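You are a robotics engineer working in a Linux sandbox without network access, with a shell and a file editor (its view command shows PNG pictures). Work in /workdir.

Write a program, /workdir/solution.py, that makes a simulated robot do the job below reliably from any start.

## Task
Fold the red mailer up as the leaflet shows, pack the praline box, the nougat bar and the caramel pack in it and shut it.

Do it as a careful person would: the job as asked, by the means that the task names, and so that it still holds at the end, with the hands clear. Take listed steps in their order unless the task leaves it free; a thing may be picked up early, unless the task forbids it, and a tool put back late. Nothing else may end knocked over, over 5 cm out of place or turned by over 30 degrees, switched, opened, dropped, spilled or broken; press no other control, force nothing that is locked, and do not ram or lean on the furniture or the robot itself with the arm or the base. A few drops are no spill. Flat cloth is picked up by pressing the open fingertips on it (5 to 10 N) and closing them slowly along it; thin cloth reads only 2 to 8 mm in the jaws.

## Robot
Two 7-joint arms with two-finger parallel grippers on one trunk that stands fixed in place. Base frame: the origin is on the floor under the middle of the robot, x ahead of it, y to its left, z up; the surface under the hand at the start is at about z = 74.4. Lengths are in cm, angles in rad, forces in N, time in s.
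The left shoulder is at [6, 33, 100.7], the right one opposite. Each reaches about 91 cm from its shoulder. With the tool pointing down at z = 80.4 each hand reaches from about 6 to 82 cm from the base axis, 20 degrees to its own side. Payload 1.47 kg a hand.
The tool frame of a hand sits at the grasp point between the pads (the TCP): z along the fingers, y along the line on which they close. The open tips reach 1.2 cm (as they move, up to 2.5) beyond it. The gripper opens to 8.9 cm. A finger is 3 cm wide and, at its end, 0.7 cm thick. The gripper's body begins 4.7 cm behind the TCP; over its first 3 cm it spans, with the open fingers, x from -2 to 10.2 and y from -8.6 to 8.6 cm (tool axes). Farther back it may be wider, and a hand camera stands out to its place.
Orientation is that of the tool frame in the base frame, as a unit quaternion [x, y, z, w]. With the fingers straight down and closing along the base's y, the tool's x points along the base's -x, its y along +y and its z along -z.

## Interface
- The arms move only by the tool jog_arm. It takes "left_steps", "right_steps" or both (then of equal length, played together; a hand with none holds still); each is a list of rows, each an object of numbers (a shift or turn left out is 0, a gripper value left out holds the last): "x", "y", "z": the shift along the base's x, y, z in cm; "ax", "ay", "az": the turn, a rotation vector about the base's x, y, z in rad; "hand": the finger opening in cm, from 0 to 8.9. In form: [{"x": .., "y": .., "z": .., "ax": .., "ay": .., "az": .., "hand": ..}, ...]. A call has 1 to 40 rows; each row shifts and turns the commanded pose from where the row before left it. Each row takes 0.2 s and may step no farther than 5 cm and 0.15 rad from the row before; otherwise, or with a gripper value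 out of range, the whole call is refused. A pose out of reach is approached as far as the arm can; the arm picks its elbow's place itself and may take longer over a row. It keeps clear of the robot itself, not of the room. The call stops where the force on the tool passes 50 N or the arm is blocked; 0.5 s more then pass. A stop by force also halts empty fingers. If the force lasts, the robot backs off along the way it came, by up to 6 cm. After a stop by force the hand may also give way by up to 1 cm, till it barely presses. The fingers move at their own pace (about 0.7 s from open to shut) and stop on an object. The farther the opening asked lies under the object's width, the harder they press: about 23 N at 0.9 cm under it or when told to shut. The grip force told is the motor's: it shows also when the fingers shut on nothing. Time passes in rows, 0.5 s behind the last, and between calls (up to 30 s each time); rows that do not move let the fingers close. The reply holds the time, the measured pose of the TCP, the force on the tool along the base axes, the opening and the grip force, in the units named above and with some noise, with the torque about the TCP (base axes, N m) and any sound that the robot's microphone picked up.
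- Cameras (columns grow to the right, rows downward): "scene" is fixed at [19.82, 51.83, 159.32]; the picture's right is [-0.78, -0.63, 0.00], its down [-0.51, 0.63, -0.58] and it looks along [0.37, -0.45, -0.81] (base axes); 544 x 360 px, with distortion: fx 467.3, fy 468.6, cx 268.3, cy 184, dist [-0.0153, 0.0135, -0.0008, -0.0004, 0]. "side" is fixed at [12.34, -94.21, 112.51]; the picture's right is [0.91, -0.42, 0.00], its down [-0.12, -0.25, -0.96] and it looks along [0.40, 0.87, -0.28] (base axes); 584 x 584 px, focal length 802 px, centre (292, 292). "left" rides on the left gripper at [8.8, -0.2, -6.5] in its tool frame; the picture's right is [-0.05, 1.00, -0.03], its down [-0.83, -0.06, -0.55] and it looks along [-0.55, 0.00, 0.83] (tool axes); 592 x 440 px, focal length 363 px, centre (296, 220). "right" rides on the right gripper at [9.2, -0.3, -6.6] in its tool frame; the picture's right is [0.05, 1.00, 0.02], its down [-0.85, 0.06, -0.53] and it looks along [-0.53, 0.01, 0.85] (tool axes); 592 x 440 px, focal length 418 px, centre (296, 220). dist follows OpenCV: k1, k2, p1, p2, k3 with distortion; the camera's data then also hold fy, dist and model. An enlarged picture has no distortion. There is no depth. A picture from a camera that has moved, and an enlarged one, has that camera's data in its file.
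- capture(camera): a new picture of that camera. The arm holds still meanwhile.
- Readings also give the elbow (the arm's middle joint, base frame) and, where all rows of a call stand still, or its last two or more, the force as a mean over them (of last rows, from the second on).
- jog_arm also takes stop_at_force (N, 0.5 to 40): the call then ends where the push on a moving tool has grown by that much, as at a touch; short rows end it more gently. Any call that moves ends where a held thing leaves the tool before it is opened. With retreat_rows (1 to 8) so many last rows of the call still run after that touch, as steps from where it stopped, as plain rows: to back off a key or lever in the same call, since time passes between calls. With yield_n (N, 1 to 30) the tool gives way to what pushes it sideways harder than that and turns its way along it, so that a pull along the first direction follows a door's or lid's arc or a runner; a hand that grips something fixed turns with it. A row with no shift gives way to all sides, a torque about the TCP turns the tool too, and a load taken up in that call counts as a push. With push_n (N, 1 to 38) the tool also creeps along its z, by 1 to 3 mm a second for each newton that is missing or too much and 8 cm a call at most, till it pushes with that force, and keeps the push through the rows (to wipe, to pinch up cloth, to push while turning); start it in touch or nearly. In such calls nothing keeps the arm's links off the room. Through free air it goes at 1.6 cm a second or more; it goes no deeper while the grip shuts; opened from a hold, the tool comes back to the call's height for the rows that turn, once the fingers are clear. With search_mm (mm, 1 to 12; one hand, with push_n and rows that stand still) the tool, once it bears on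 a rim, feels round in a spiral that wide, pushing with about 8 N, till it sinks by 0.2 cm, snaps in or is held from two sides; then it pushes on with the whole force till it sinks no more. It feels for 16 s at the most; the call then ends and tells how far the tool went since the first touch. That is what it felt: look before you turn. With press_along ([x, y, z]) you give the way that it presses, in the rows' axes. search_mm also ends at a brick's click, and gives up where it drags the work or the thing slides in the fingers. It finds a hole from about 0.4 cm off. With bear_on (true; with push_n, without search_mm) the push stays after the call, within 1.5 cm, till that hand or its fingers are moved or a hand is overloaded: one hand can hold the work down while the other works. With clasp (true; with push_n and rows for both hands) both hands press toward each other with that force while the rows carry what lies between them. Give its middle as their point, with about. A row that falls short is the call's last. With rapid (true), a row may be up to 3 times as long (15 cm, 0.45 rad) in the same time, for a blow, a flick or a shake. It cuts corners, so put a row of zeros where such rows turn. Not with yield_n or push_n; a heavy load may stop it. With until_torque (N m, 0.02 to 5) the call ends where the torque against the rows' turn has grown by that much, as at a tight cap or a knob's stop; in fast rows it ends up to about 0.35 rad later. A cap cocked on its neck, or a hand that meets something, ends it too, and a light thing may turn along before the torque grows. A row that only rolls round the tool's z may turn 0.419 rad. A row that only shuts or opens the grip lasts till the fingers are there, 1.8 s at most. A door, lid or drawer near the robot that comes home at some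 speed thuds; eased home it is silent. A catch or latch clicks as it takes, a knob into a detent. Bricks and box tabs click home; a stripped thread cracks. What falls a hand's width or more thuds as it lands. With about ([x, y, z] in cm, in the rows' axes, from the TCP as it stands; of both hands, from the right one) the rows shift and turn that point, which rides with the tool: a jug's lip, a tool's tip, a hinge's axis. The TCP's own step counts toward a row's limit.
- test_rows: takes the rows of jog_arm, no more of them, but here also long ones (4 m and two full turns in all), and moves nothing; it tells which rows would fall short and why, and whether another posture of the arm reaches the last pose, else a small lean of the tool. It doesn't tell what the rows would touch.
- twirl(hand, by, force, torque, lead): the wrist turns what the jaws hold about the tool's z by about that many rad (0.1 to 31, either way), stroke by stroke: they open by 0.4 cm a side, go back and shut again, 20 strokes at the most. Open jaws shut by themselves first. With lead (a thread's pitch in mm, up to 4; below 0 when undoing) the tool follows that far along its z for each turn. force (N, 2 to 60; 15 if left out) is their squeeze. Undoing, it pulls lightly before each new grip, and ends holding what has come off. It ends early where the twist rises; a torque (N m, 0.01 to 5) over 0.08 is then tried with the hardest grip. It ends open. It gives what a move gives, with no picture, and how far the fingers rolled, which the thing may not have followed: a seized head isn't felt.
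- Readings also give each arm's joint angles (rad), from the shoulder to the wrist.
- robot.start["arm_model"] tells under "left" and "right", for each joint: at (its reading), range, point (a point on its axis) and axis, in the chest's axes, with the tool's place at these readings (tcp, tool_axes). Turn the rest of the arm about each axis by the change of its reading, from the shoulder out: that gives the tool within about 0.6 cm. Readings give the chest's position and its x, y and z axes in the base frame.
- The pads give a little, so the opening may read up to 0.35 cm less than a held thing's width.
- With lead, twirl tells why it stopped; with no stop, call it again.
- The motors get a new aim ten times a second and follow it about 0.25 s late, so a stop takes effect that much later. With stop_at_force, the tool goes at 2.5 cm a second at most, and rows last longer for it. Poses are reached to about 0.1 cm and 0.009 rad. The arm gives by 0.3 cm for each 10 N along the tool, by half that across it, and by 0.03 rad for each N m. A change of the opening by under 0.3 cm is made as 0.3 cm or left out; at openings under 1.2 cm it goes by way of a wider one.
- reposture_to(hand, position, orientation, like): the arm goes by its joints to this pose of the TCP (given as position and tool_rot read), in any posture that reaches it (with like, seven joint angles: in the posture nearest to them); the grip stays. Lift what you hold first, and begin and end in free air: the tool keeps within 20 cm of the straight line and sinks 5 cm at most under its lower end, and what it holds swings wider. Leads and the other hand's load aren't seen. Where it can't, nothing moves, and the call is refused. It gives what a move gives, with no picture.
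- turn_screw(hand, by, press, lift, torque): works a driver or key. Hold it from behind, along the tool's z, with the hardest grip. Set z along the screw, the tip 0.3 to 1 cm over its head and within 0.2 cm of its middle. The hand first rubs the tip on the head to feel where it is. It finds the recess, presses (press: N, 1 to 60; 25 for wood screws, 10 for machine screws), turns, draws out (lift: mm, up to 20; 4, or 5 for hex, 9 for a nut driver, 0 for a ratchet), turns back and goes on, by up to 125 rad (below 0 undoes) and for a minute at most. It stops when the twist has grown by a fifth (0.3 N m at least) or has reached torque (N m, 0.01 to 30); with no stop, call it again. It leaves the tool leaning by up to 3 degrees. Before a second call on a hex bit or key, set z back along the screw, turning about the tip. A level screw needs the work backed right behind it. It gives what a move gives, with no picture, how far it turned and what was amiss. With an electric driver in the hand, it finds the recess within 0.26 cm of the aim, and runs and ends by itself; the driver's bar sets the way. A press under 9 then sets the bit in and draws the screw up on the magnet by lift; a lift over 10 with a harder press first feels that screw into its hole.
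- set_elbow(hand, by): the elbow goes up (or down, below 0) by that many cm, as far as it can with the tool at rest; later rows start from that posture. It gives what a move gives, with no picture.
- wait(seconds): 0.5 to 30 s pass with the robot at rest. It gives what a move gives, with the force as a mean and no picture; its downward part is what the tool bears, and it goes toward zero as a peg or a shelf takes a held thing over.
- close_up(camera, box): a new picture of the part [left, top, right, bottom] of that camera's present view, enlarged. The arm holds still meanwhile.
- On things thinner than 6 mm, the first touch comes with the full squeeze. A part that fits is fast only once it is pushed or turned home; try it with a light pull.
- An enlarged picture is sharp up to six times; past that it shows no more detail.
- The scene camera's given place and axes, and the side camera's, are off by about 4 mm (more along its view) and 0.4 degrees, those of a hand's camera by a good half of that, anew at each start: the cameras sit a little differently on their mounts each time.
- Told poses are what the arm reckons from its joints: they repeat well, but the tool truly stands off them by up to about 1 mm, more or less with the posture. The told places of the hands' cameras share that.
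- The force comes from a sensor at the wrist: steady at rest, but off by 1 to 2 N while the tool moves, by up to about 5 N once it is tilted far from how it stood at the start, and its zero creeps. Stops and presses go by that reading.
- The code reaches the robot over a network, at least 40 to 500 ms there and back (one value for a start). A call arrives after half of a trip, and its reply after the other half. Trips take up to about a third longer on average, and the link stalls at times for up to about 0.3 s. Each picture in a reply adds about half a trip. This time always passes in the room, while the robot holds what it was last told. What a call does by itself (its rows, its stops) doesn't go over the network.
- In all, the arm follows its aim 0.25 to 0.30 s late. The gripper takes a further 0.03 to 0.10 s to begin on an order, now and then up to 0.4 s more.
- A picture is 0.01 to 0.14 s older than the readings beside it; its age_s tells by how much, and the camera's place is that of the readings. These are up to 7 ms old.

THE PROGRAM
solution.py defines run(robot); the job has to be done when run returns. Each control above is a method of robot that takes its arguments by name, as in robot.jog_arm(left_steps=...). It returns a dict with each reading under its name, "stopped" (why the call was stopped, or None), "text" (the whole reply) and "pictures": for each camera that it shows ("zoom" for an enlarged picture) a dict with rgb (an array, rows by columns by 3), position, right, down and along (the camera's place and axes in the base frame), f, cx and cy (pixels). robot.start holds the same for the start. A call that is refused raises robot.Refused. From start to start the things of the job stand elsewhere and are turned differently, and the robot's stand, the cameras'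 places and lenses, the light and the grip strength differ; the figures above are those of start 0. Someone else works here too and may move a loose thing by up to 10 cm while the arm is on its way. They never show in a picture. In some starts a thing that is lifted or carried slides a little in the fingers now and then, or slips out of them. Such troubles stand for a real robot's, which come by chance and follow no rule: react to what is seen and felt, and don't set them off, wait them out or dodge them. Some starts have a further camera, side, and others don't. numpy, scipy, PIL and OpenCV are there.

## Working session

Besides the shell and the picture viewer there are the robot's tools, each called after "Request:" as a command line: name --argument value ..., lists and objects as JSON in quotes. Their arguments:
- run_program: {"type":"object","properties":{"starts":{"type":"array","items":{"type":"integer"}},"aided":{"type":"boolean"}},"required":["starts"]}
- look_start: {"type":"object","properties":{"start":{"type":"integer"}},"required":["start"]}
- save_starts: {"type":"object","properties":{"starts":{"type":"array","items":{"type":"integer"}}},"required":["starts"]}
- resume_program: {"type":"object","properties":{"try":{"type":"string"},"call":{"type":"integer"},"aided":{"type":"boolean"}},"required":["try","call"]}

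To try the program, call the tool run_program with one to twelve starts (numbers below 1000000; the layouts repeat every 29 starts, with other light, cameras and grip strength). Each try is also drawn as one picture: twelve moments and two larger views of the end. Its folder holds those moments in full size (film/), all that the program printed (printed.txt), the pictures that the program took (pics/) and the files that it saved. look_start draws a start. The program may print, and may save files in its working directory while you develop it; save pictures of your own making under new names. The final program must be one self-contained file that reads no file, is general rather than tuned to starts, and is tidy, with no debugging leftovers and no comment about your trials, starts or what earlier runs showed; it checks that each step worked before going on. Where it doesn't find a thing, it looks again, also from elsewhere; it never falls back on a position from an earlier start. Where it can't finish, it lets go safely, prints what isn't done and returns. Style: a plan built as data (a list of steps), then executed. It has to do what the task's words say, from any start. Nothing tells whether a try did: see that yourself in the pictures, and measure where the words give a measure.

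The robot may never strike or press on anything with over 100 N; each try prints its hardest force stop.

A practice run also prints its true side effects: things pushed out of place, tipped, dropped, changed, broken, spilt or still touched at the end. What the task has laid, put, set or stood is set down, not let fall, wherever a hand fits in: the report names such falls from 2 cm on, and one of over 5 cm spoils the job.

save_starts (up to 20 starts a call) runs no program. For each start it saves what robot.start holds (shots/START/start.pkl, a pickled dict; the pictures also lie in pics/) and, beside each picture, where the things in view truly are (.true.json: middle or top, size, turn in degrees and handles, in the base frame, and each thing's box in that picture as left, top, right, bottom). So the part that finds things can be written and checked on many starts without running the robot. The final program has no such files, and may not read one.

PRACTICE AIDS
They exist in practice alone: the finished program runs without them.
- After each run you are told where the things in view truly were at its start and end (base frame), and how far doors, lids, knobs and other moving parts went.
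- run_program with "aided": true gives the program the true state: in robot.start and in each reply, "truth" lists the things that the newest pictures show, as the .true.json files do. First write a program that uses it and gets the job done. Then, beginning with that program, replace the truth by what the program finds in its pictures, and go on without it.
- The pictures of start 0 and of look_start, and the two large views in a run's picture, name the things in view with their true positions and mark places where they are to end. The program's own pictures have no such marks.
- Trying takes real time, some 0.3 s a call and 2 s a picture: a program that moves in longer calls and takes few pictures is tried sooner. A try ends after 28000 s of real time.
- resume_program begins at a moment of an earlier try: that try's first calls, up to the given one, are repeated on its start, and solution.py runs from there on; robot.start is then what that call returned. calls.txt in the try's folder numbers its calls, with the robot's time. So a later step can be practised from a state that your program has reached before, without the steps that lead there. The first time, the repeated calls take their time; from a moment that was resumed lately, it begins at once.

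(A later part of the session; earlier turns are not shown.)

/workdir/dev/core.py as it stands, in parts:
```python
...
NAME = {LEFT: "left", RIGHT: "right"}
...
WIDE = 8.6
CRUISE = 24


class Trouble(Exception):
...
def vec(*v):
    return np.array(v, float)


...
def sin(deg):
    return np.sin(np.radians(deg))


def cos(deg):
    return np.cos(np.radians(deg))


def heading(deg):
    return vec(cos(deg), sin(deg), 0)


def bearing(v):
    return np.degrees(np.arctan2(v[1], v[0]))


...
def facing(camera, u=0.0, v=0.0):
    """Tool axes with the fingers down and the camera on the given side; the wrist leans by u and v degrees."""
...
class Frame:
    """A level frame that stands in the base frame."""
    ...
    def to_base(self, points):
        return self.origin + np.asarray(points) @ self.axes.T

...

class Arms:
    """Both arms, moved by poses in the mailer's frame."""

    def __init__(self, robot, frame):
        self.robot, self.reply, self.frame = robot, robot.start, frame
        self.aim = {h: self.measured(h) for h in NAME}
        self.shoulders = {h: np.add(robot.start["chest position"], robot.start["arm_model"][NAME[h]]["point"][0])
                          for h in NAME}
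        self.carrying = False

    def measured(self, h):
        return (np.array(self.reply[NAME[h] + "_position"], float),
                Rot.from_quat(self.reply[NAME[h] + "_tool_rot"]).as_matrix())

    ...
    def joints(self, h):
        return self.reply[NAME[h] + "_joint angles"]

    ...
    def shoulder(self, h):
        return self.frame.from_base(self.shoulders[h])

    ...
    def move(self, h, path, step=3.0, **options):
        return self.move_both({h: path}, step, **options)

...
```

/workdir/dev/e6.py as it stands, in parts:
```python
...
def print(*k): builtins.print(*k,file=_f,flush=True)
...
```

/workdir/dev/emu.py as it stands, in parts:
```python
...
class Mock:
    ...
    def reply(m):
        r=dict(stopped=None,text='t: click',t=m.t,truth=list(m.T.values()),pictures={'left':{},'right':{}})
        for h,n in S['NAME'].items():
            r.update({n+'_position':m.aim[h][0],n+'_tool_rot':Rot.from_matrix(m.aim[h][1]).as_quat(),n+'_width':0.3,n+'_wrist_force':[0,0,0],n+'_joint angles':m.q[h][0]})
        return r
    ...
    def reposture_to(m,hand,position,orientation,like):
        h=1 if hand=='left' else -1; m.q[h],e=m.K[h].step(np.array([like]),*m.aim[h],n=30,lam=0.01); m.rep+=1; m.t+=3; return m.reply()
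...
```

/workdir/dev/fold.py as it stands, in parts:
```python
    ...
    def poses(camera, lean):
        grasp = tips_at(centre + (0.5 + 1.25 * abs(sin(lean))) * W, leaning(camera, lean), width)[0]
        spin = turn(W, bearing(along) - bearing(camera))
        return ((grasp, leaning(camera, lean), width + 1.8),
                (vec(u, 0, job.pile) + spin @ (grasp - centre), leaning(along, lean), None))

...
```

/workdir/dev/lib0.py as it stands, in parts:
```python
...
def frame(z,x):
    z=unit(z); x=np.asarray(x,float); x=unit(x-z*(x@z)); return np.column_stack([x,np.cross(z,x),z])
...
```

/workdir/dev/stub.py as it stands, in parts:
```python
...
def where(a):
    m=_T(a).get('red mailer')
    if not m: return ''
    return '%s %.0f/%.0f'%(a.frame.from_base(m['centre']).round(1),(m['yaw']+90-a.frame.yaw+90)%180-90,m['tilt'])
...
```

```bash
cd /workdir; cat dev/fold.py; cat dev/plan.py
```

```text
# ---------------------------------------------------------------- standing by and holding

def standby(h):
    """Beside the mailer, with its near side in the camera's view."""
    return vec(-2, 24 * h, CRUISE), facing(h * V), WIDE


def overhead(job, h, point, height):
    """The pose from which that hand's camera looks straight down on the point."""
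    axes = leaning(heading(bearing(point - job.shoulder(h))), -32)
    return vec(*point[:2], height) - axes @ (9, 0, -6.5), axes, WIDE


def let_go(job, h, opening):
    job.grip(h, opening)
    job.move(h, [job.shifted(h, -5 * job.shifted(h)[1][:, 2])])


def park(job, h):
    if job.holds.pop(h, None) is hold_wall:
        let_go(job, h, 3)
    if np.linalg.norm(job.place(h) - standby(h)[0]) > 2:
        job.travel(h, standby(h))
        job.unwind(h)


def press_on(job, h, point, lean, opening, force):
    job.travel(h, tips_at(point + 1.3 * W, facing(h * V, v=lean * h), opening))
    require(job.touch(h, -2.1 * W, step=0.15), "there is no card under the holding hand")
    job.bear_down(h, force)


def hold_base(job, h):
    press_on(job, h, vec(0, 3 * h, CARD), 20, 5, 26)


def hold_floor(job, h):
    press_on(job, h, vec(0, 0.5 * h, CARD), 20, 0, 26)


def hold_rim(job, h):
    press_on(job, h, vec(-1.6, 10.05 * h, RIM), 22, 5, 26)


def hold_wall(job, h):
    """Pinches a finished side wall, which also keeps the box from turning."""
    job.travel(h, tips_at((-2.2, 8.94 * h, 5.2), facing(-U, u=-10), 4.4))
    require(0.6 < job.grip(h, 0) < 1.5, "the side wall is not between the fingers")


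def hold(job, h, how):
    """Pins the mailer with one hand, and has the other look where it now lies."""
    park(job, -h)
    for _ in range(3):
        if job.holds.get(h) is not how:
            if job.holds.get(h) is hold_wall:
                park(job, h)
            job.holds[h] = how
            how(job, h)
        if job.look(-h) < 1.5:
            return
        park(job, h)
    raise Trouble("the mailer does not stay in its place")


# ---------------------------------------------------------------- finding and placing the blank

def find_blank(job):
    for h in NAME:
        job.travel(h, overhead(job, h, vec(0, 22 * h - 16, 0), 55), 38)
        job.unwind(h)
    for spot in ((0, 6), (12, 12), (-8, 0), (10, -6)):
        job.travel(LEFT, overhead(job, LEFT, vec(*spot, 0), 55))
        if job.spot_blank(LEFT):
            break
    else:
        raise Trouble("the flat mailer is not to be seen")
    views = []
    for h in NAME:
        job.travel(h, overhead(job, h, vec(6, 4 * h, 0), 42))
        views.append(job.view(h))
        park(job, h)
        views.append(job.view(h))
    job.calibrate(views)


def easy_place(job):
    """The nearest place for the blank, within the room that it takes up now, at which the arms can do every fold."""
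    def extent(frame):
        points = frame.to_base(OUTLINE)
        return points[:, 0].min(), points[:, 0].max(), points[:, 1].max()

    def merit(frame):
        walls = [max(job.slack(wall_poses(end, *way), frame) for way in wall_ways(end)) for end in (FRONT, BACK)]
        shift = np.linalg.norm(frame.origin - job.frame.origin) + abs(frame.yaw - job.frame.yaw) / 3
        return min(*walls, job.slack(others, frame), 1.5) - shift / 20

    others = [(h, ear_pose(h, end, t)) for h in NAME for end in (FRONT, BACK) for t in (-20, 60, 168)]
    others += [(h, flap_grip(h, vec(0, 16.92 * h, 0), 6, 0)) for h in NAME] + [(RIGHT, (3 * W, leaning(-U, 12), 0))]
    near, far, left = extent(job.frame)
    places = [job.frame]
    for share, x, y in itertools.product((1, 0.75, 0.5, 0.25, 0), (0, 0.5, 1), (0, 2, 4)):
        yaw = share * job.frame.yaw
        low, high, side = extent(Frame((0, 0, 0), yaw))
        places.append(Frame(((1 - x) * (near - low) + x * (far + 1 - high), left - side - y, job.frame.origin[2]), yaw))
    return max(places, key=merit)


def slide_blank(job):
    """Slides the blank to where it can be reached, with a hand on each side flap."""
    hold(job, RIGHT, hold_base)
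    goal = easy_place(job)
    if goal is job.frame:
        return
    park(job, RIGHT)
    for h in NAME:
        job.travel(h, tips_at((0, 13 * h, 1.4), facing(h * V, v=10 * h), 5))
        require(job.touch(h, -2 * W), "there is no card under the hand")
    poses = {h: job.shifted(h, -0.35 * W) for h in NAME}
    shift, angle = job.frame.from_base(goal.origin), goal.yaw - job.frame.yaw
    shares = np.linspace(0, 1, int(np.linalg.norm(shift) + abs(angle) / 4) * 2 + 3)
    job.move_both({h: [(turn(W, t * angle) @ point + t * shift, turn(W, t * angle) @ axes, None) for t in shares]
                   for h, (point, axes, _) in poses.items()})
    job.move_both({h: [job.shifted(h, 3 * W)] for h in NAME}, 1)
    job.frame = goal


# ---------------------------------------------------------------- getting a flat flap between the fingers

def lift_edge(job, h, hinge, length, push):
    """Raises a flap that lies flat, by the friction of one pad on its cut edge, and goes round that edge."""
    axes, out = facing(U, v=6 * h), h * V

    def at(radius, angle=0.0, up=0.0):
        return pad_at(on_arc(hinge, out, radius, angle) + up * W, axes, WIDE, out)

    job.travel(h, at(length - 1.4, up=0.9))
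    idle = job.force(h)
    require(job.touch(h, -1.6 * W, step=0.07), "there is no flap under the finger")
    level = (job.place(h) + pad_offset(axes, WIDE, out))[2] + (job.force(h) - idle)[2] / 23
    hinge = hinge + (level - CARD) * W
    job.move(h, [at(length - 1.4, up=0.6), at(length + 0.6, up=0.6), at(length + 0.6), at(length + 0.6)], 1)
    st(job, 'level %.2f' % level, h, idle=idle)
    hinge = hinge + max(0, (job.force(h) - idle)[2] - 0.4) / 23 * W
    bite = 0.2
    for _ in range(4):
        job.move(h, [at(length - bite)], 0.3)
        felt = (job.force(h) - idle) @ out
        st(job, 'bite %.2f' % bite, h, idle=idle)
        if felt > push - 0.7:
            break
        bite += (push + 0.3 - felt) / 14
    job.move(h, [at(length - bite + 0.3 * bite * sin(t), t) for t in (0.5, 1, 2, 4, 7, 10, *range(15, 71, 5))], 0.7)
    st(job, 'top', h, idle=idle)
    job.move(h, [at(length + 1.0, t) for t in np.linspace(70, 15, 5)], 1.5)


def flap_grip(h, hinge, radius, lean):
    """The pinch on a flap that stands at 65 degrees."""
    return tips_at(on_arc(hinge + CARD / 2 * W, h * V, radius, 65), facing(U, lean, 25 * h), 0)


def take_flap(job, h, hinge, length, push, grasp):
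    """Raises a flat flap on that hand's side and pinches it."""
    axes, out = facing(U, v=25 * h), h * V
    across = grasp[1][:, 1] * np.sign(grasp[1][:, 1] @ out)
    for extra in (0, 1.5, 3, 0):
        lift_edge(job, h, hinge, length, push + extra)
        job.move(h, [pad_at(on_arc(hinge + CARD / 2 * W, out, length, t) + 1.3 * axes[:, 2], axes, 4, out)
                     for t in np.linspace(16.5, 63.5, 8)], 1)
        job.move(h, [(grasp[0] - (g - CARD) / 2 * across, grasp[1], g) for g in (4, 3.3, 2.6, 1.9, 1.3)], 0.6)
        job.move(h, [grasp] * 4)
        st(job, 'taken', h)
        if has_card(job, h):
            return
        job.travel(h, tips_at(hinge + 9 * W, axes, WIDE), 9)
    raise Trouble("the flap does not come off the table")


def has_card(job, h):
    return 0.12 < job.width(h) < 0.8


# ---------------------------------------------------------------- front and back wall

def ear_hinge(h, end):
    return vec(9.5 * end, 9.0 * h, 0)


def with_wall(pose, end, angle):
    return swung(pose, vec(5.9 * end, 0, CARD / 2), -end * V, angle)


def wall_grip(h, end, slant, angle, opening=0, back=0):
    """A pinch on the front wall's top or on the back wall's flat ear, with that wall at the angle."""
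    axes = facing(h * V, v=slant * h)
    point = vec(5.9 * end, (4 if end == FRONT else 12.4) * h, 4.0)
    return with_wall(tips_at(point - back * axes[:, 2], axes, opening), end, angle - 90)


def wall_ways(end):
    """The ways to raise a wall: which hand lifts it and leans how far, how high, and how the other hand slants."""
    leans, slants = ((25, 15, 35, 45), (10, 25, 39, 0)) if end == FRONT else ((15, 25, 35), (39,))
    return [way for way in itertools.product(NAME, leans, (60, 70, 80, 90), slants) if way[2] - way[1] <= 45]


def wall_poses(end, h, lean, top, slant):
    grasp = flap_grip(h, ear_hinge(h, end), 1.8, lean * end)
    return ([(h, tips_at(ear_hinge(h, end), facing(U, v=6 * h), WIDE)), (h, grasp), (h, with_wall(grasp, end, top))]
            + [(-h, wall_grip(-h, end, slant, angle, back=back)) for angle, back in ((top, 6), (top, 0), (133, 0))])


def raise_wall(job, end):
    """One hand lifts the wall by an ear; the other takes it over and bends it well past upright, so that it stays."""
    h, lean, top, slant = max(wall_ways(end), key=lambda way: job.slack(wall_poses(end, *way)))
    st(job, 'way %s %.1f' % ((h, lean, top, slant), job.slack(wall_poses(end, h, lean, top, slant))))
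    hold(job, -h, hold_base)
    grasp = flap_grip(h, ear_hinge(h, end), 1.8, lean * end)
    take_flap(job, h, ear_hinge(h, end), 5.45, 5, grasp)
    job.raised.add(("wall", end))
    job.move(h, [with_wall(grasp, end, t) for t in range(0, top + 1, 5)], 1)
    st(job, 'up', h)
    require(has_card(job, h), "the ear slid out of the fingers")
    del job.holds[-h]
    job.travel(-h, wall_grip(-h, end, slant, top, 3, 6))
    job.move(-h, [(*wall_grip(-h, end, slant, top)[:2], 3)], 1)
    job.grip(-h, 0)
    st(job, 'both', -h, h)
    require(has_card(job, -h), "the wall is not between the fingers")
    let_go(job, h, 5)
    park(job, h)
    job.move(-h, [wall_grip(-h, end, slant, t) for t in np.linspace(top, 133, 14)])
    st(job, 'over', -h)
    job.wait(12)
    job.move(-h, [wall_grip(-h, end, slant, t) for t in np.linspace(133, 80, 10)])
    require(has_card(job, -h), "the wall slid out of the fingers")
    let_go(job, -h, 3)


# ---------------------------------------------------------------- ears and wings

def behind_flap(h, end, hinge, radius, angle, axes):
    """The shut fingers against the back of a flap that turns about an upright crease."""
    along = cos(angle) * h * V - sin(angle) * end * U
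    push = -sin(angle) * h * V - cos(angle) * end * U
    bulk = 1.6 * abs(axes[:, 0] @ push) + 0.7 * abs(axes[:, 1] @ push) + CARD / 2
    return tips_at(hinge + radius * along - bulk * push, axes, 0)


def ear_pose(h, end, angle, wide=0):
    leans = ((10, -15, -25), (30, 27, 20)) if end == BACK else ((6, 10, 15), (3, 10, 20))
    u, v = (np.interp(angle, (0, 60, 155), lean) for lean in leans)
    hinge = vec(6.1 * end, 9.0 * h, np.interp(angle, (0, 45), (2.8, 2.4)) + wide / 4)
    return behind_flap(h, end, hinge, np.interp(angle, (0, 45), (5, 4.2)) + wide, angle, facing(h * V, u, v * h))


def wing_pose(h, angle, wide=0):
    axes = facing(h * V, np.interp(angle, (0, 60, 155), (5, -5, -28)), 18 * h)
    return behind_flap(h, BACK, vec(5.9, 8.2 * h, 12.3), 4.6 + wide, angle, axes)


def sweep(job, h, pose_at, first, last):
    """Sweeps a flap round, holds it so that the crease sets, and checks that it was there, pushing back."""
    job.travel(h, pose_at(first + 5, 4))
    job.move(h, [pose_at(first)])
    require(not job.move(h, [pose_at(t) for t in np.linspace(first, last, 22)], 1, stop_at_force=15),
            "the flap is caught")
    job.wait(11)
    pushed = job.force(h)
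    st(job, 'swept', h)
    axes = pose_at(last)[1]
    job.move(h, [(pose_at(t)[0], axes, 0) for t in np.linspace(last, 70, 8)], 1.5)
    job.wait(1)
    st(job, 'spring %.2f' % np.linalg.norm(pushed - job.force(h)), h, idle=pushed)


def fold_ear(job, h, end):
    hold(job, -h, hold_base)
    sweep(job, h, lambda *at: ear_pose(h, end, *at), -20 if end == BACK else -32, 168)


def fold_wing(job, h):
    hold(job, -h, hold_wall)
    sweep(job, h, lambda *at: wing_pose(h, *at), -18, 182)


# ---------------------------------------------------------------- side walls

def raise_side(job, h, how):
    """Creases both of a side's folds, with the inner wall as the handle."""
    hold(job, -h, how)
    fold = vec(0, 16.92 * h, CARD / 2)
    grasp = flap_grip(h, fold * V, 3.4, 0)

    def at(angle):
        point, axes, _ = swung(grasp, fold, h * U, 0.4 * angle)
        return point - fold + on_arc(vec(0, 9.3 * h, CARD / 2), h * V, 7.55, angle), axes, 0

    take_flap(job, h, fold * V, 6.73, 7, grasp)
    job.raised.add(("side", h))
    job.move(h, [at(t) for t in np.linspace(0, 88, 19)], 1)
    st(job, '88', h)
    job.wait(10)
    job.move(h, [at(t) for t in np.linspace(88, 55, 6)], 1)
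    require(has_card(job, h), "the side wall slid out of the fingers")
    let_go(job, h, 5)


def hold_ears(job, h):
    """Stands the fingertips on the top edges of a side's two ears and draws both long walls upright by them."""
    job.travel(h, tips_at((0.2, 9.2 * h, 9.5), facing(h * V, v=5 * h), 8.9), 14)
    require(job.touch(h, -3.5 * W, 4), "the ears are not under the fingers")
    st(job, 'on ears', h)
    press = dict(push_n=10, bear_on=True, press_along=[0, 0, -1])
    job.move(h, [job.shifted(h)] * 2, **press)
    for opening in (7.5, 6, 4.5, 3.4, 2.6):
        job.move(h, [job.shifted(h, -0.06 * U, opening)] * 3, **press)
    st(job, 'drawn %.2f' % job.place(h)[2], h)


def roll_side(job, h, how):
    """Rolls the inner wall over the ears with one finger, the other backing the outer wall, and presses it home."""
    axes, out = facing(-U, u=-18), h * V
    fold = vec(2.0, 9.1 * h, 7.65)

    def at(t):
        point = fold + 4.8 * (cos(t) * W - sin(t) * out) + CARD / 2 * (cos(t) * out + sin(t) * W)
        point += np.interp(t, (70, 110, 180), (0.65, 0, -0.5)) * out
        return pad_at(point, axes, 6 if t < 90 else np.interp(t, (90, 115), (10.6, 9.5)) - point @ out, -out)

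    job.holds[-h] = how
    how(job, -h)
    job.travel(h, pad_at((2.0, 19.5 * h, 10.5), axes, 6, -out))
    job.move(h, [at(t) for t in np.linspace(30, 180, 26)], 1)
    st(job, 'rolled', h)
    job.grip(h, 1.0)
    for rock, force, rows in ((0, 16, 8), (5, 12, 4), (0, 28, 4), (2, 28, 4), (2, 28, 4), (0, 35, 4), (0, 38, 6),
                              (-4, 38, 6)):
        pose = swung(job.shifted(h), vec(0, 8.94 * h, 4), h * U, rock)
        job.move(h, [pose] * rows, push_n=force, press_along=[0, 0, -1])
        st(job, 'press %.2f' % job.place(h)[2], h)
        clicked = "click" in job.reply["text"]
        if clicked:
            break
    u, _, w = job.shifted(h)[0]
    job.move(h, [(vec(u, 8.94 * h, w + 1), axes, 3)], 0.5)
    job.move(h, [job.shifted(h, 8 * W)])
    require(clicked, "the tabs did not click home")


# ---------------------------------------------------------------- packing

def pack(job, sweet, along, u, leans):
    """Lays one of the sweets on the pile in the box, lengthwise along the given way."""
    h = RIGHT
    park(job, -h)
    park(job, h)
    job.look(h)
    centre, axis, length, width = find_sweet(job, h, sweet)

    def poses(camera, lean):
        grasp = tips_at(centre + (0.5 + 1.25 * abs(sin(lean))) * W, leaning(camera, lean), width)[0]
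        spin = turn(W, bearing(along) - bearing(camera))
        return ((grasp, leaning(camera, lean), width + 1.8),
                (vec(u, 0, job.pile) + spin @ (grasp - centre), leaning(along, lean), None))

    axis = axis * np.sign(axis @ centre)
    pick, put = max((poses(camera, lean) for camera in (axis, -axis) for lean in leans),
                    key=lambda pair: job.slack([(h, pose) for pose in pair]))
    job.travel(h, pick, 12)
    held = job.grip(h, width - 0.5)
    st(job, 'picked', h)
    require(abs(held - width) < 0.4, "it is not between the fingers")
    job.carrying = True
    job.travel(h, (vec(-2, -27, 6.5), *put[1:]), 6.5)
    job.move(h, [(vec(put[0][0], -19, 11.5), *put[1:])])
    job.view(h)
    job.travel(h, (put[0] + 0.8 * W, *put[1:]), 11.5)
    require(job.touch(h, -1.6 * W, 2), "it does not come to rest")
    st(job, 'laid %.2f' % (job.place(h)[2] - put[0][2]), h)
    job.carrying = False
    job.pile += job.place(h)[2] - put[0][2] + 1.65
    job.grip(h, width + 0.7)
    job.move(h, [job.shifted(h, 9 * W)], 1.5)
    job.view(h)


# ---------------------------------------------------------------- the lid

def shut_lid(job, h):
    """Lays the lid down, bends the tuck over the front wall, lifts it over the rim and lets it slide down behind."""
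    hold(job, -h, hold_rim)
    crease = vec(5.9, 0, RIM)

    def finger(u, _, w):
        return tips_at((u - 1.4, 2.8 * h, w), facing(U, -10, 10 * h), 0)

    def on_lid(angle):
        return tips_at(on_arc(crease, U, 7, 90 + angle) + vec(0.7, -4.5 * h, 0.65), facing(-h * V, v=-25 * h), 0)

    job.travel(h, finger(11, 0, 22.5), 29)
    arc = [finger(*on_arc(crease + vec(2.8, 0, 0.4), U, *at)) for at in np.linspace((15.5, 85), (16.3, 140), 12)]
    require(not job.move(h, arc + [finger(-6.5, 0, 15.5), finger(-8.2, 0, 9)], 1.5, stop_at_force=6),
            "a wing catches on the rim")
    st(job, 'down', h)
    for u, w in ((-9.2, 5), (-9.0, 2.0), (-7.4, 2.6), (-7.2, 7.9), (-4.7, 7.9)):
        require(not job.move(h, [finger(u, 0, w)], 0.5, stop_at_force=25), "the tuck does not bend")
        st(job, str((u, w)), h)
    require(job.touch(h, -1.5 * W), "the front wall is not under the finger")
    job.bear_down(h, 15)
    st(job, 'horn', h)
    del job.holds[-h]
    job.travel(-h, on_lid(35), 16)
    job.move(-h, [on_lid(t) for t in np.linspace(35, 66, 8)], 0.5, stop_at_force=8)
    st(job, 'in', -h)
    job.move(h, [job.shifted(h, vec(0, 0, 1.2)), job.shifted(h, vec(-3, 0, 3))], 0.5)
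    park(job, h)
    require(not job.move(-h, [on_lid(t) for t in np.linspace(66, 86, 6)], 0.5, stop_at_force=12), "the lid sticks")
    job.touch(-h, -0.9 * W, 6)
    st(job, 'home %.2f' % (job.place(-h)[2] - on_lid(90)[0][2]), -h)
    job.wait(10)
    park(job, -h)
    job.look(h)
    job.look(-h)


# ---------------------------------------------------------------- the plan

PLAN = [
    ("find the flat mailer", find_blank, ()),
    ("bring it within reach", slide_blank, ()),
    ("raise the front wall", raise_wall, (FRONT,)),
    ("raise the back wall", raise_wall, (BACK,)),
    ("fold the right back ear in", fold_ear, (RIGHT, BACK)),
    ("fold the right front ear in", fold_ear, (RIGHT, FRONT)),
    ("fold the left back ear in", fold_ear, (LEFT, BACK)),
    ("fold the left front ear in", fold_ear, (LEFT, FRONT)),
    ("raise the left side wall", raise_side, (LEFT, hold_base)),
    ("roll the left inner wall in", roll_side, (LEFT, hold_ears)),
    ("raise the right side wall", raise_side, (RIGHT, hold_floor)),
    ("roll the right inner wall in", roll_side, (RIGHT, hold_rim)),
    ("pack the praline box", pack, ("praline box", -U, 0.25, (12,))),
    ("pack the nougat bar", pack, ("nougat bar", -V, -1.1, (0, 10, -10, 20, -20))),
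    ("pack the caramel pack", pack, ("caramel pack", -V, -1.1, (0, 10, -10, 20, -20))),
    ("fold the left wing in", fold_wing, (LEFT,)),
    ("fold the right wing in", fold_wing, (RIGHT,)),
    ("shut the lid", shut_lid, (RIGHT,)),
]
```

```bash
cd /workdir; cat dev/stub.py; cat dev/kin.py; cat dev/emu.py
```

```text
import pickle,builtins,traceback
np.set_printoptions(precision=2,suppress=True,linewidth=200)
_f=open('log.txt','w')
def log(*k): builtins.print(*k,file=_f,flush=True)
HALF=[(-12.8,0),(-12.8,9),(-12.5,12),(-11.1,14.45),(-6.05,14.45),(-5.33,23.65),(5.33,23.65),(6.05,14.45),(21.6,14.1),(30.4,7.7)]
OUTLINE=np.array([(u,v*s,0) for u,v in HALF for s in(1,-1)])
def _T(a):
    a.seen.update({t['name']:t for t in a.reply.get('truth',[])})
    return {t['name']:t for t in a.reply.get('truth',[])}
def ang(a):
    T={''.join(w[0] for w in n.split()[2:]).upper():t['now'] for n,t in _T(a).items() if 'now' in t and 'mailer' in n}
    return ' '.join('%s=%.0f'%(n,T[n]) for n in sorted(T) if abs(T[n])>2.6 and (abs(T[n]-90)>4.6 or n in('L','TF','LLW','RLW')))
def where(a):
    m=_T(a).get('red mailer')
    if not m: return ''
    return '%s %.0f/%.0f'%(a.frame.from_base(m['centre']).round(1),(m['yaw']+90-a.frame.yaw+90)%180-90,m['tilt'])
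def st(a,name,*hs,idle=0):
    log(' ',name,' '.join('%s F%s w%.2f'%(NAME[h][0],(a.force(h)-idle).round(1),a.width(h)) for h in hs),where(a),ang(a))
class Spy:
    def __init__(s,r): s.r=r; s.start=r.start; s.Refused=r.Refused; s.n=0
    def __getattr__(s,k):
        def f(**w):
            rep=getattr(s.r,k)(**w); s.n+=1
            extra=[l[:260] for l in rep['text'].split('\n') if not l.startswith(('t:','left_','right_','chest','left joints','right joints')) and 'as much as was asked' not in l]
            if extra and k!='capture' or k=='reposture_to': log('   !',s.n,k,extra)
            return rep
        return f
class Job(Arms):
    def __init__(s,robot):
        super().__init__(Spy(robot),Frame((48,12,74.2),0)); s.holds={}; s.raised=set(); s.pile=CARD; s.seen={}; s.pics=[]; s.step=''; _T(s)
    def view(s,h):
        s.reply=s.robot.capture(camera=NAME[h]); p=dict(s.reply['pictures'][NAME[h]]); _T(s)
        s.pics.append(dict(pic=p,h=h,step=s.step,raised=set(s.raised),truth=dict(s.seen),frame=(s.frame.origin,s.frame.yaw),tool=s.measured(h),width=s.width(h),carry=s.carrying))
    def spot_blank(s,h):
        s.view(h); m=s.seen['red mailer']; s.frame=Frame((*m['centre'][:2],m['foot_top_z'][0]),m['yaw']%180-90); return True
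    def calibrate(s,views): pass
    def look(s,h):
        s.view(h); m=s.seen['red mailer']; st(s,'look'); old=s.frame
        s.frame=Frame((*m['centre'][:2],old.origin[2]),m['yaw']%180-90); return np.linalg.norm(s.frame.origin-old.origin)
def find_sweet(job,h,name):
    def get():
        t=job.seen[name]; c=job.frame.from_base(t['centre'])*(1,1,0); l,w,_=t['size']; ax=heading(t['yaw']-job.frame.yaw)
        if l<w: l,w,ax=w,l,np.cross(W,ax)
        log('  item',c,l,w,t['yaw']); return c,ax,l,w
    job.travel(h,overhead(job,h,job.frame.from_base((48,-20,0)),55)); job.view(h)
    job.travel(h,overhead(job,h,get()[0],26)); job.view(h)
    return get()
def run(robot):
    job=Job(robot)
    try:
        for what,step,args in PLAN:
            job.step=what; log('==',what,job.robot.n,round(job.reply['t']))
            for attempt in range(3):
                try: step(job,*args); break
                except Trouble as e:
                    st(job,'TROUBLE %s'%e,LEFT,RIGHT); builtins.print(what,str(e)[:70])
                    if step is not pack or attempt==2: raise
                    job.carrying=False; job.grip(RIGHT,7)
        builtins.print('done',where(job),ang(job))
    except Exception as e:
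        builtins.print('STOP',job.step,repr(e)[:200]); log(traceback.format_exc()[-700:],job.joints(1),job.joints(-1))
        for c in('side','scene'):
            try: robot.capture(camera=c)
            except Exception: pass
    pickle.dump(job.pics,open('pics.pkl','wb'))
import pickle,numpy as np
from scipy.spatial.transform import Rotation as Rot
np.set_printoptions(precision=2,suppress=True,linewidth=200)
LAY={0:(42.8,3.3,3),1:(34.1,10.9,-30),2:(40.9,18.4,0),3:(49.6,13,12),4:(56.7,24.1,-47),5:(44.7,23.1,-15),6:(44.1,17.1,0),7:(48.7,26.7,8),8:(51.7,10.4,-3),9:(43.8,24.8,19),10:(37.6,21.8,3),11:(47.9,18.8,-3),12:(34.3,18.2,3),13:(52,21.2,-2),14:(36.1,13.7,-22)}
def Rz(d): return Rot.from_euler('z',d,degrees=True).as_matrix()
class K:
    def __init__(s,m,chest=(0,0,100.7)):
        s.at,s.rng,s.pt,s.ax=(np.array(m[k],float) for k in('at','range','point','axis')); s.pt=s.pt+chest
        s.tcp=np.array(m['tcp'])+chest; s.T=np.array(m['tool_axes']).T
        s.S=np.array([np.cross(np.eye(3),a) for a in s.ax]); s.S2=s.S@s.S
    def fk(s,q):
        q=np.atleast_2d(q); d=(q-s.at)[:,:,None,None]; Ri=np.eye(3)+np.sin(d)*s.S+(1-np.cos(d))*s.S2
        R=np.tile(np.eye(3),(len(q),1,1)); p=np.tile(s.pt[0],(len(q),1)); P=[];A=[]
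        nxt=np.vstack([s.pt[1:],s.tcp])-s.pt
        for i in range(7):
            P.append(p);A.append(R@s.ax[i]); R=R@Ri[:,i]; p=p+R@nxt[i]
        return p,R@s.T,np.stack(P,1),np.stack(A,1)
    def step(s,q,p,T,w=np.ones(7),lam=1e-3,n=2,mx=0.5):
        for _ in range(n):
            x,R,P,A=s.fk(q)
            e=np.hstack([(p-x)/100,0.3*Rot.from_matrix(T@R.transpose(0,2,1)).as_rotvec()])
            J=np.concatenate([np.cross(A,x[:,None]-P)/100,0.3*A],2).transpose(0,2,1)*w
            dq=(J.transpose(0,2,1)@np.linalg.solve(J@J.transpose(0,2,1)+lam**2*np.eye(6),e[...,None]))[...,0]*w
            dq*=np.minimum(1,mx/(np.abs(dq).max(1,keepdims=True)+1e-9))
            q=np.clip(q+dq,s.rng[:,0],s.rng[:,1])
        return q,np.linalg.norm(e,axis=1)*100
def arms(start=0):
    d=pickle.load(open(f'/workdir/shots/{start}/start.pkl','rb'))
    return {1:K(d['arm_model']['left']),-1:K(d['arm_model']['right'])}
if __name__=='__main__':
  for st,z in((0,74.4),(3,73.7)):
    A=arms(st); L=pickle.load(open(f'/workdir/runs/046_start{st}/poses.pkl','rb')); x,y,yaw=LAY[st]; R=Rz(yaw); o=np.array([x,y,z])
    print(A[-1].ax[0],A[1].ax[0])
    for h in(1,-1):
        rows=[r for r in L if r[1]==h]; q=np.array([rows[0][5]]); prev=rows[0][5]
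        for n,_,p,t,g,qq in rows:
            if qq!=prev:
                err=q[0]-qq
                if np.abs(err).max()>0.15: print(st,h,n[:16],np.array(prev),'->',np.array(qq),'err',err)
                q=np.array([qq]); prev=qq
            q,e=A[h].step(q,o+R@p,R@t,n=3)
# kinematic dry run of the whole plan on the known layouts
import sys,os,json,glob; sys.path.insert(0,'/workdir/dev'); os.chdir('/tmp')
from kin import *
from feas import clear
S={}; exec(''.join(open('/workdir/dev/%s.py'%n).read() for n in('core','fold','plan','stub')),S)
S['require']=lambda *k:None
def touch(s,h,by,force=3,step=.1): s.move(h,[s.shifted(h,np.array(by)*0.5)]); return True
S['Arms'].touch=touch; S['has_card']=lambda *k:True
class Mock:
    Refused=Exception
    def __init__(m,s,lay=None):
        d=pickle.load(open(f'/workdir/shots/{s}/start.pkl','rb')); m.K=arms(s); m.q={h:np.array([d[n+'_joint angles']]) for h,n in S['NAME'].items()}
        m.T={}
        for f in glob.glob(f'/workdir/shots/{s}/pics/*.true.json'):
            for t in json.load(open(f))['things']: m.T[t['name']]=t
        if lay: m.T['red mailer']['centre'][:2]=lay[:2]; m.T['red mailer']['yaw']=lay[2]-90
        m.aim={h:[x[0] for x in m.K[h].fk(m.q[h])[:2]] for h in m.q}; m.t=0; m.bad={}; m.job=None; m.rep=0
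        m.start={**d,**m.reply()}
    def reply(m):
        r=dict(stopped=None,text='t: click',t=m.t,truth=list(m.T.values()),pictures={'left':{},'right':{}})
        for h,n in S['NAME'].items():
            r.update({n+'_position':m.aim[h][0],n+'_tool_rot':Rot.from_matrix(m.aim[h][1]).as_quat(),n+'_width':0.3,n+'_wrist_force':[0,0,0],n+'_joint angles':m.q[h][0]})
        return r
    def jog_arm(m,left_steps=(),right_steps=(),**o):
        m.t+=0.7+0.2*max(len(left_steps),len(right_steps))
        for h,rows in((1,left_steps),(-1,right_steps)):
            k=m.K[h]
            for r in rows:
                d=np.array([r[c] for c in'xyz']); w=np.array([r['a'+c] for c in'xyz']); assert np.linalg.norm(d)<5 and np.linalg.norm(w)<0.15
                if 'stop_at_force' in o: m.t+=max(0,np.linalg.norm(d)/2.5-0.2)
                m.aim[h]=[m.aim[h][0]+d,Rot.from_rotvec(w).as_matrix()@m.aim[h][1]]
                q,e=k.step(m.q[h],*m.aim[h],n=4,lam=0.004,mx=0.3)
                if e[0]>0.1: q,e=k.step(q,*m.aim[h],n=60,lam=0.004,mx=0.1)
                m.q[h]=q; lim=np.minimum(q-k.rng[:,0],k.rng[:,1]-q)[0]; c=clear(k,q)[0]
                key=(m.job.step.replace('the ','')[:20],'LR'[h<0])
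                if e[0]>0.15: m.bad.setdefault(key,set()).add('X')
                if lim.min()<0.05: m.bad.setdefault(key,set()).add('j%d'%(lim.argmin()+1))
                if c<13.5: m.bad.setdefault(key,set()).add('c')
        return m.reply()
    def reposture_to(m,hand,position,orientation,like):
        h=1 if hand=='left' else -1; m.q[h],e=m.K[h].step(np.array([like]),*m.aim[h],n=30,lam=0.01); m.rep+=1; m.t+=3; return m.reply()
    def wait(m,seconds): m.t+=seconds; return m.reply()
    def capture(m,camera): return m.reply()
def go(s,lay=None):
    m=Mock(s,lay); job=m.job=S['Job'](m); ways=[]
    S['st']=lambda a,n,*k,**w: ways.append(n[4:].replace(', ',',')) if n.startswith('way') else None
    for what,step,args in S['PLAN']:
        job.step=what; f=job.frame; step(job,*args)
        if step is S['slide_blank'] and np.linalg.norm(f.origin-job.frame.origin)+abs(f.yaw-job.frame.yaw)>0.1:
            m.T['red mailer']['centre'][:2]=job.frame.origin[:2]; m.T['red mailer']['yaw']=job.frame.yaw-90; ways.append('->%s %.0f'%(job.frame.origin[:2].round(),job.frame.yaw))
    print(s,lay or LAY[s],'t=%d rep=%d'%(m.t,m.rep),*ways,'\n     ',' '.join('[%s %s %s]'%(*k,','.join(sorted(v))) for k,v in m.bad.items()),flush=True)
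if __name__=='__main__':
    for s in(map(int,sys.argv[1:]) if len(sys.argv)>1 else LAY): go(s)
```

```bash
cd /workdir; cat dev/feas.py; cat dev/ortho.py; cat dev/mont.py; cat dev/p; nproc; python3 -c "
import pickle
d=pickle.load(open('shots/0/start.pkl','rb'))
print(d.keys()); print(d['arm_model']['left'])"
```

```text
import sys; sys.path.insert(0,'/workdir/dev')
from kin import *
A=arms(0); rng=np.random.default_rng(0)
def pts(a,b,n): return a[:,None]+(b-a)[:,None]*np.linspace(0,1,n)[:,None]
def clear(k,q):
    x,R,P,_=k.fk(q); tool=pts(x-6*R[:,:,2],x-27*R[:,:,2],4); tool=np.concatenate([tool,P[:,4:5]],1)
    col=pts(P[:,0],P[:,0]-[0,0,27],5); up=pts(P[:,0],P[:,3],5)
    return np.linalg.norm(tool[:,:,None]-np.concatenate([col,up],1)[:,None],axis=3).min((1,2))
def margin(k,q):
    m=np.minimum(q-k.rng[:,0],k.rng[:,1]-q).min(1)
    return np.minimum(np.minimum(m,q[:,3]-0.6),(clear(k,q)-13.5)/15)
def study(k,path,N=150):
    q=rng.uniform(k.rng[:,0],k.rng[:,1],(N,7))*0.9; q[:,1]*=0.5;q[:,3]=2.2
    q,e=k.step(q,*path[0],n=30,lam=0.02); q=q[e<0.1]
    if not len(q): return q,np.zeros(0)
    q0=q.copy(); m=margin(k,q)
    for p,t in path[1:]:
        q,e=k.step(q,p,t,n=4,lam=0.004); m=np.minimum(m,np.where(e>0.15,-1,margin(k,q)))
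    return q0,m
if __name__=='__main__':
  L=pickle.load(open('/workdir/runs/046_start0/poses.pkl','rb'))
  steps={}
  for n,h,p,t,g,q in L:
    if p[2]<10 and '[%d'%h in n: steps.setdefault((n,h),[]).append((p,t))
  print(' '*24,' '.join('%6d'%s for s in LAY))
  for (n,h),path in steps.items():
    if 'park' in n or n[:2] in('4 ','14'): continue
    if 'crease' in n or 'clamp' in n or 'hold' in n or n[:2] in ('12','17','22'):
        j=[i for i in range(1,len(path)) if np.linalg.norm(path[i][0]-path[i-1][0])>3.2 or Rot.from_matrix(path[i][1]@path[i-1][1].T).magnitude()>0.16]; path=path[j[0]:] if j else path
    P=[path[0]]
    for p,t in path:
        if np.linalg.norm(p-P[-1][0])>3 or Rot.from_matrix(t@P[-1][1].T).magnitude()>0.12: P.append((p,t))
    out=[]
    for s,(x,y,yaw) in LAY.items():
        R=Rz(yaw);o=np.array([x,y,74.2]); q,m=study(A[h],[(o+R@p,R@t) for p,t in P],80)
        nor=np.abs(q[:,4])<1.3
        out.append('%3d/%2d'%(max(-9,min(99,100*m[nor].max(initial=-1))),max(-9,min(99,100*m.max(initial=-1)))))
    print('%-24s'%n[:24],' '.join(out),flush=True)
import pickle,sys,json,glob,numpy as np,cv2
from PIL import Image
def proj(p,P):
    d=P-p['position']; x=d@p['right'];y=d@p['down'];z=d@p['along']
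    x=x/z;y=y/z
    if 'dist' in p:
        k1,k2,p1,p2,k3=p['dist']; r=x*x+y*y; g=1+k1*r+k2*r*r+k3*r**3
        x,y=x*g+2*p1*x*y+p2*(r+2*x*x),y*g+p1*(r+2*y*y)+2*p2*x*y
    return p['cx']+p['f']*x,p['cy']+p.get('fy',p['f'])*y
if __name__=='__main__':
  ims=[]
  for s in range(15):
    d=pickle.load(open(f'shots/{s}/start.pkl','rb'))
    T={}
    for f in glob.glob(f'shots/{s}/pics/*.true.json'):
        for t in json.load(open(f))['things']: T[t['name']]=t
    m=T['red mailer']; c=np.array(m['centre']);a=np.radians(m['yaw']+90)
    U,V=np.meshgrid(np.arange(55,-35,-.25),np.arange(45,-50,-.25),indexing='ij')
    P=c+np.stack([U*np.cos(a)-V*np.sin(a),U*np.sin(a)+V*np.cos(a),0*U],-1)
    p=d['pictures']['scene']
    x,y=proj(p,P)
    ims.append(cv2.remap(p['rgb'],x.astype('f4'),y.astype('f4'),cv2.INTER_LINEAR))
  Image.fromarray(np.vstack([np.hstack(ims[i*5:i*5+5]) for i in range(3)])).save('/tmp/m.png')
import sys,glob,os
from PIL import Image,ImageDraw
run=sorted(glob.glob('/workdir/runs/%s*'%sys.argv[1]))[-1] if sys.argv[1]!='-' else sorted(glob.glob('/workdir/runs/*'))[-1]
pat=sys.argv[2] if len(sys.argv)>2 else ''
fs=[f for f in sorted(glob.glob(run+'/pics/*%s*.png'%pat)) if '/000_' not in f]
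if len(sys.argv)>3: fs=eval('fs[%s]'%sys.argv[3])
w=int(sys.argv[4]) if len(sys.argv)>4 else 400
nc=min(len(fs),max(1,1600//w)); nr=(len(fs)+nc-1)//nc
ims=[Image.open(f).convert('RGB') for f in fs]; ims=[i.resize((w,int(w*i.height/i.width))) for i in ims]
h=min(w,max(i.height for i in ims))
M=Image.new('RGB',(nc*w,nr*h))
for k,(f,i) in enumerate(zip(fs,ims)):
    i=i.point(lambda v:int(255*(v/255)**.75)); ImageDraw.Draw(i).text((3,3),os.path.basename(f),fill='yellow'); M.paste(i,(k%nc*w,k//nc*h))
M.save('/tmp/m.png')
#!/bin/bash
# head of what the last run printed (the tool shows the tail)
f=$(ls -d /workdir/runs/* | tail -1)/printed.txt; n=$(stat -c %s $f); if [ $n -gt 2900 ]; then head -c $((n-2800)) $f | cut -c1-220; fi; echo
2
dict_keys(['stopped', 'text', 't', 'left_position', 'left_tool_rot', 'left_wrist_force', 'left_ft_torque', 'left_width', 'left_finger_force', 'left_joint angles', 'left_elbow', 'right_position', 'right_tool_rot', 'right_wrist_force', 'right_ft_torque', 'right_width', 'right_finger_force', 'right_joint angles', 'right_elbow', 'chest position', 'chest axes', 'pictures', 'arm_model'])
{'at': [0.65956, -0.14137, 0.05306, 1.85598, 0.00716, 1.42576, -2.43107], 'range': [[-3.05433, 3.05433], [-2.02458, 2.05949], [-3.05433, 3.05433], [-0.05236, 3.15905], [-3.05433, 3.05433], [-1.65806, 3.10669], [-3.05433, 3.05433]], 'point': [[6.0, 33.0, 0.0], [6.0, 33.0, 0.0], [2.74, 35.53, 29.01], [6.67, 32.13, 29.75], [33.15, 9.24, 32.5], [33.15, 9.24, 32.5], [38.92, 4.27, 22.81]], 'axis': [[0.0, 0.0, -1.0], [0.6128, 0.7903, 0.0], [0.1114, -0.0864, -0.99], [0.6534, 0.7569, 0.0075], [-0.7498, 0.6459, 0.1434], [0.6527, 0.7576, 0.0004], [-0.0012, 0.0005, 1.0]], 'slides': [False, False, False, False, False, False, False], 'tcp': [38.94, 4.27, 7.83], 'tool_axes': [[-1.0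, 0.0006, -0.0012], [0.0006, 1.0, -0.0005], [0.0012, -0.0005, -1.0]]}
```

```bash
cd /workdir; grep -rh -i -E "out of reach|itself|own body|other arm" runs/*/printed.txt runs/*/log.txt 2>/dev/null | cut -c1-420 | sort | uniq | tail -12
```

```text
    ["left hand out of reach, approached as far as the arm can: row 8 (row 8: the arm would meet the robot's body; short by 0.4 cm and 0.0 rad)"]
    ['left hand out of reach, approached as far as the arm can: row 1 (row 1: joint 2, 4 at its end (1 is at the shoulder); short by 2.0 cm and 0.0 rad)']
    ['left hand out of reach, approached as far as the arm can: row 1 (row 1: the arm is stretched; short by 2.6 cm and 0.0 rad)', "left joints allow a turn about the tool's z of: [0.524, -5.76]"]
    ['left hand out of reach, approached as far as the arm can: row 17 (row 17: joint 2, 4 at its end (1 is at the shoulder); short by 2.0 cm and 0.0 rad)']
    ['left hand out of reach, approached as far as the arm can: row 7 (row 7: the arm is stretched; short by 1.8 cm and 0.0 rad)', "left joints allow a turn about the tool's z of: [0.524, -5.76]"]
   ! ["right hand out of reach, approached as far as the arm can: row 11 (row 11: the arm would meet the robot's body; short by 1.2 cm and 0.122 rad)"]
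   ! ['left hand out of reach, approached as far as the arm can: row 4 (row 4: joint 4 at its end (1 is at the shoulder); short by 0.5 cm and 0.07 rad)']
   ! ['right hand out of reach, approached as far as the arm can: row 12 (row 12: joint 1 at its end (1 is at the shoulder); short by 0.6 cm and 0.105 rad)']
TROUBLE 2 lift_wall[1, -1, 25, 60] Trouble('a pose is out of reach')
TROUBLE 3 crease_wall[-1, -1] Trouble('a pose is out of reach')
TROUBLE a pose is out of reach
```

```bash
cd /workdir; cp dev/core.py dev/old/core2.py; cp dev/fold.py dev/old/fold2.py
python3 - <<'E'
s=open('dev/core.py').read()
chain='''
class Chain:
    """An arm's joints, for trying a stroke out from many postures at once."""

    STRETCHED = 2.74

    def __init__(self, model, chest):
        self.rest, self.axes = np.array(model["at"]), np.array(model["axis"])
        self.low, self.high = np.transpose(model["range"])
        self.shoulder = np.add(chest, model["point"][0])
        self.links = np.diff(model["point"] + [model["tcp"]], axis=0)
        self.tool = np.transpose(model["tool_axes"])
        self.cross = np.array([np.cross(np.eye(3), axis) for axis in self.axes])

    def forward(self, q):
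        """For each posture: the places of the joints and the TCP, the joints' axes and the tool's axes."""
        angle = (q - self.rest)[..., None, None]
        turns = np.eye(3) + np.sin(angle) * self.cross + (1 - np.cos(angle)) * (self.cross @ self.cross)
        turns = np.stack(list(itertools.accumulate(turns.swapaxes(0, 1), np.matmul)), 1)
        links = np.einsum("njab,jb->nja", turns, self.links)
        places = self.shoulder + np.cumsum(np.concatenate([0 * links[:, :1], links], 1), 1)
        return places, np.einsum("njab,jb->nja", turns, self.axes), turns[:, -1] @ self.tool

    def solve(self, q, pose, rounds, damping):
        """Brings the postures to the pose by the least motion; also gives the leeway left, in rad."""
        for _ in range(rounds):
            places, axes, tool = self.forward(q)
            miss = np.hstack([pose[0] - places[:, -1], 30 * Rot.from_matrix(pose[1] @ tool.swapaxes(1, 2)).as_rotvec()])
            rates = np.concatenate([np.cross(axes, places[:, -1:] - places[:, :-1]), 30 * axes], 2)
            change = (rates @ np.linalg.solve(rates.swapaxes(1, 2) @ rates + damping * np.eye(6), miss[..., None]))[..., 0]
            q = np.clip(q + change / np.maximum(1, 2.5 * np.abs(change).max(1, keepdims=True)), self.low, self.high)
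        hand = np.concatenate([places[:, 4:], places[:, -1:] + (tool @ (7, 0, -8))[:, None]], 1) - self.shoulder
        hand[..., 2] = np.maximum(hand[..., 2], 0)
        spare = [(q - self.low).min(1), (self.high - q).min(1), self.STRETCHED - q[:, 3],
                 (np.linalg.norm(hand, axis=2).min(1) - 11) / 15, (places[:, 3, 2] - self.shoulder[2] + 5) / 30]
        return q, np.where(np.linalg.norm(miss, axis=1) < 0.3, np.min(spare, 0), -np.linalg.norm(miss, axis=1) / 30)

    def leeway(self, q, poses):
        """The least leeway that each posture keeps along the poses."""
        least = np.full(len(q), EASY)
        for pose in poses:
            q, spare = self.solve(q, pose, 4, 0.2)
            least = np.minimum(least, spare)
        return least

    def posture(self, poses):
        """The leeway and the joints of the best posture to begin the poses in; a high elbow is preferred."""
        outward = self.axes[0, 2] * np.radians(bearing(poses[0][0] - self.shoulder))
        seeds = [(outward - swivel, pitch, swivel, 1.7, 0, 1.2, roll) for swivel, pitch, roll
                 in itertools.product(np.linspace(-1.5, 1.5, 7), (-0.7, 0.7), (-2.5, 0, 2.5))]
        q, _ = self.solve(np.array(seeds), poses[0], 25, 4)
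        least = self.leeway(q, poses)
        best = np.argmax(least - 0.02 * np.abs(q[:, [2, 4]]).sum(1))
        return least[best], q[best]


class Arms:'''
s=s.replace('\nclass Arms:',chain).replace('CRUISE = 24\n','CRUISE = 24\nEASY = 0.3\n')
open('dev/core.py','w').write(s)
E
cat > dev/e7.py <<'E'

def run(robot):
    import time
    job=Job(robot); job.frame=Frame((42.8,3.3,74.4),3)
    def rp(h,pose,tweak=None):
        P=(job.frame.to_base(pose[0]),job.frame.axes@pose[1])
        c=Chain(robot.start['arm_model'][NAME[h]],robot.start['chest position'])
        m,q=c.posture([P])
        if tweak is not None: q=c.solve(q[None]+tweak,P,20,1)[0][0]
        t=job.reply['t']; t0=time.time(); q0=np.array(job.joints(h))
        try:
            job.reply=robot.reposture_to(hand=NAME[h],position=P[0].tolist(),orientation=Rot.from_matrix(P[1]).as_quat().tolist(),like=q.tolist())
        except robot.Refused as e:
            print('REF',e); return
        job.aim[h]=job.measured(h)
        print(NAME[h],q0,q,np.array(job.joints(h))-q,'dt %.1f real %.1f'%(job.reply['t']-t,time.time()-t0),job.measured(h)[0]-P[0],job.reply['stopped'],[l for l in job.reply['text'].split('\n') if not l.startswith(('t:','left_','right_','chest','left j','right j'))])
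    rp(1,(vec(-2,24,32),facing(V)))
    rp(-1,(vec(-2,-24,32),facing(-V)))
    rp(-1,(vec(0,-3,32),facing(-V,v=-20)))
    job.move(-1,[(vec(0,-3,5),facing(-V,v=-20),5)])
    rp(1,(vec(-9,10,32),facing(U,v=6)))
    rp(1,(vec(-9,10,32),facing(U,v=6)),vec(1,0,-1,0,0,0,0))
    rp(1,(vec(2,19,32),facing(-U,u=-18)))
    rp(1,(vec(2,19,32),facing(heading(-150))))
    rp(1,(vec(2,19,32),facing(heading(120))))
    rp(1,(vec(0,2,32),facing(V)))
    rp(1,(vec(0,-12,32),facing(V)))
    rp(1,(vec(0,24,0),facing(V)))
E
dev/mk e7.py
```

```text
(no output)
```

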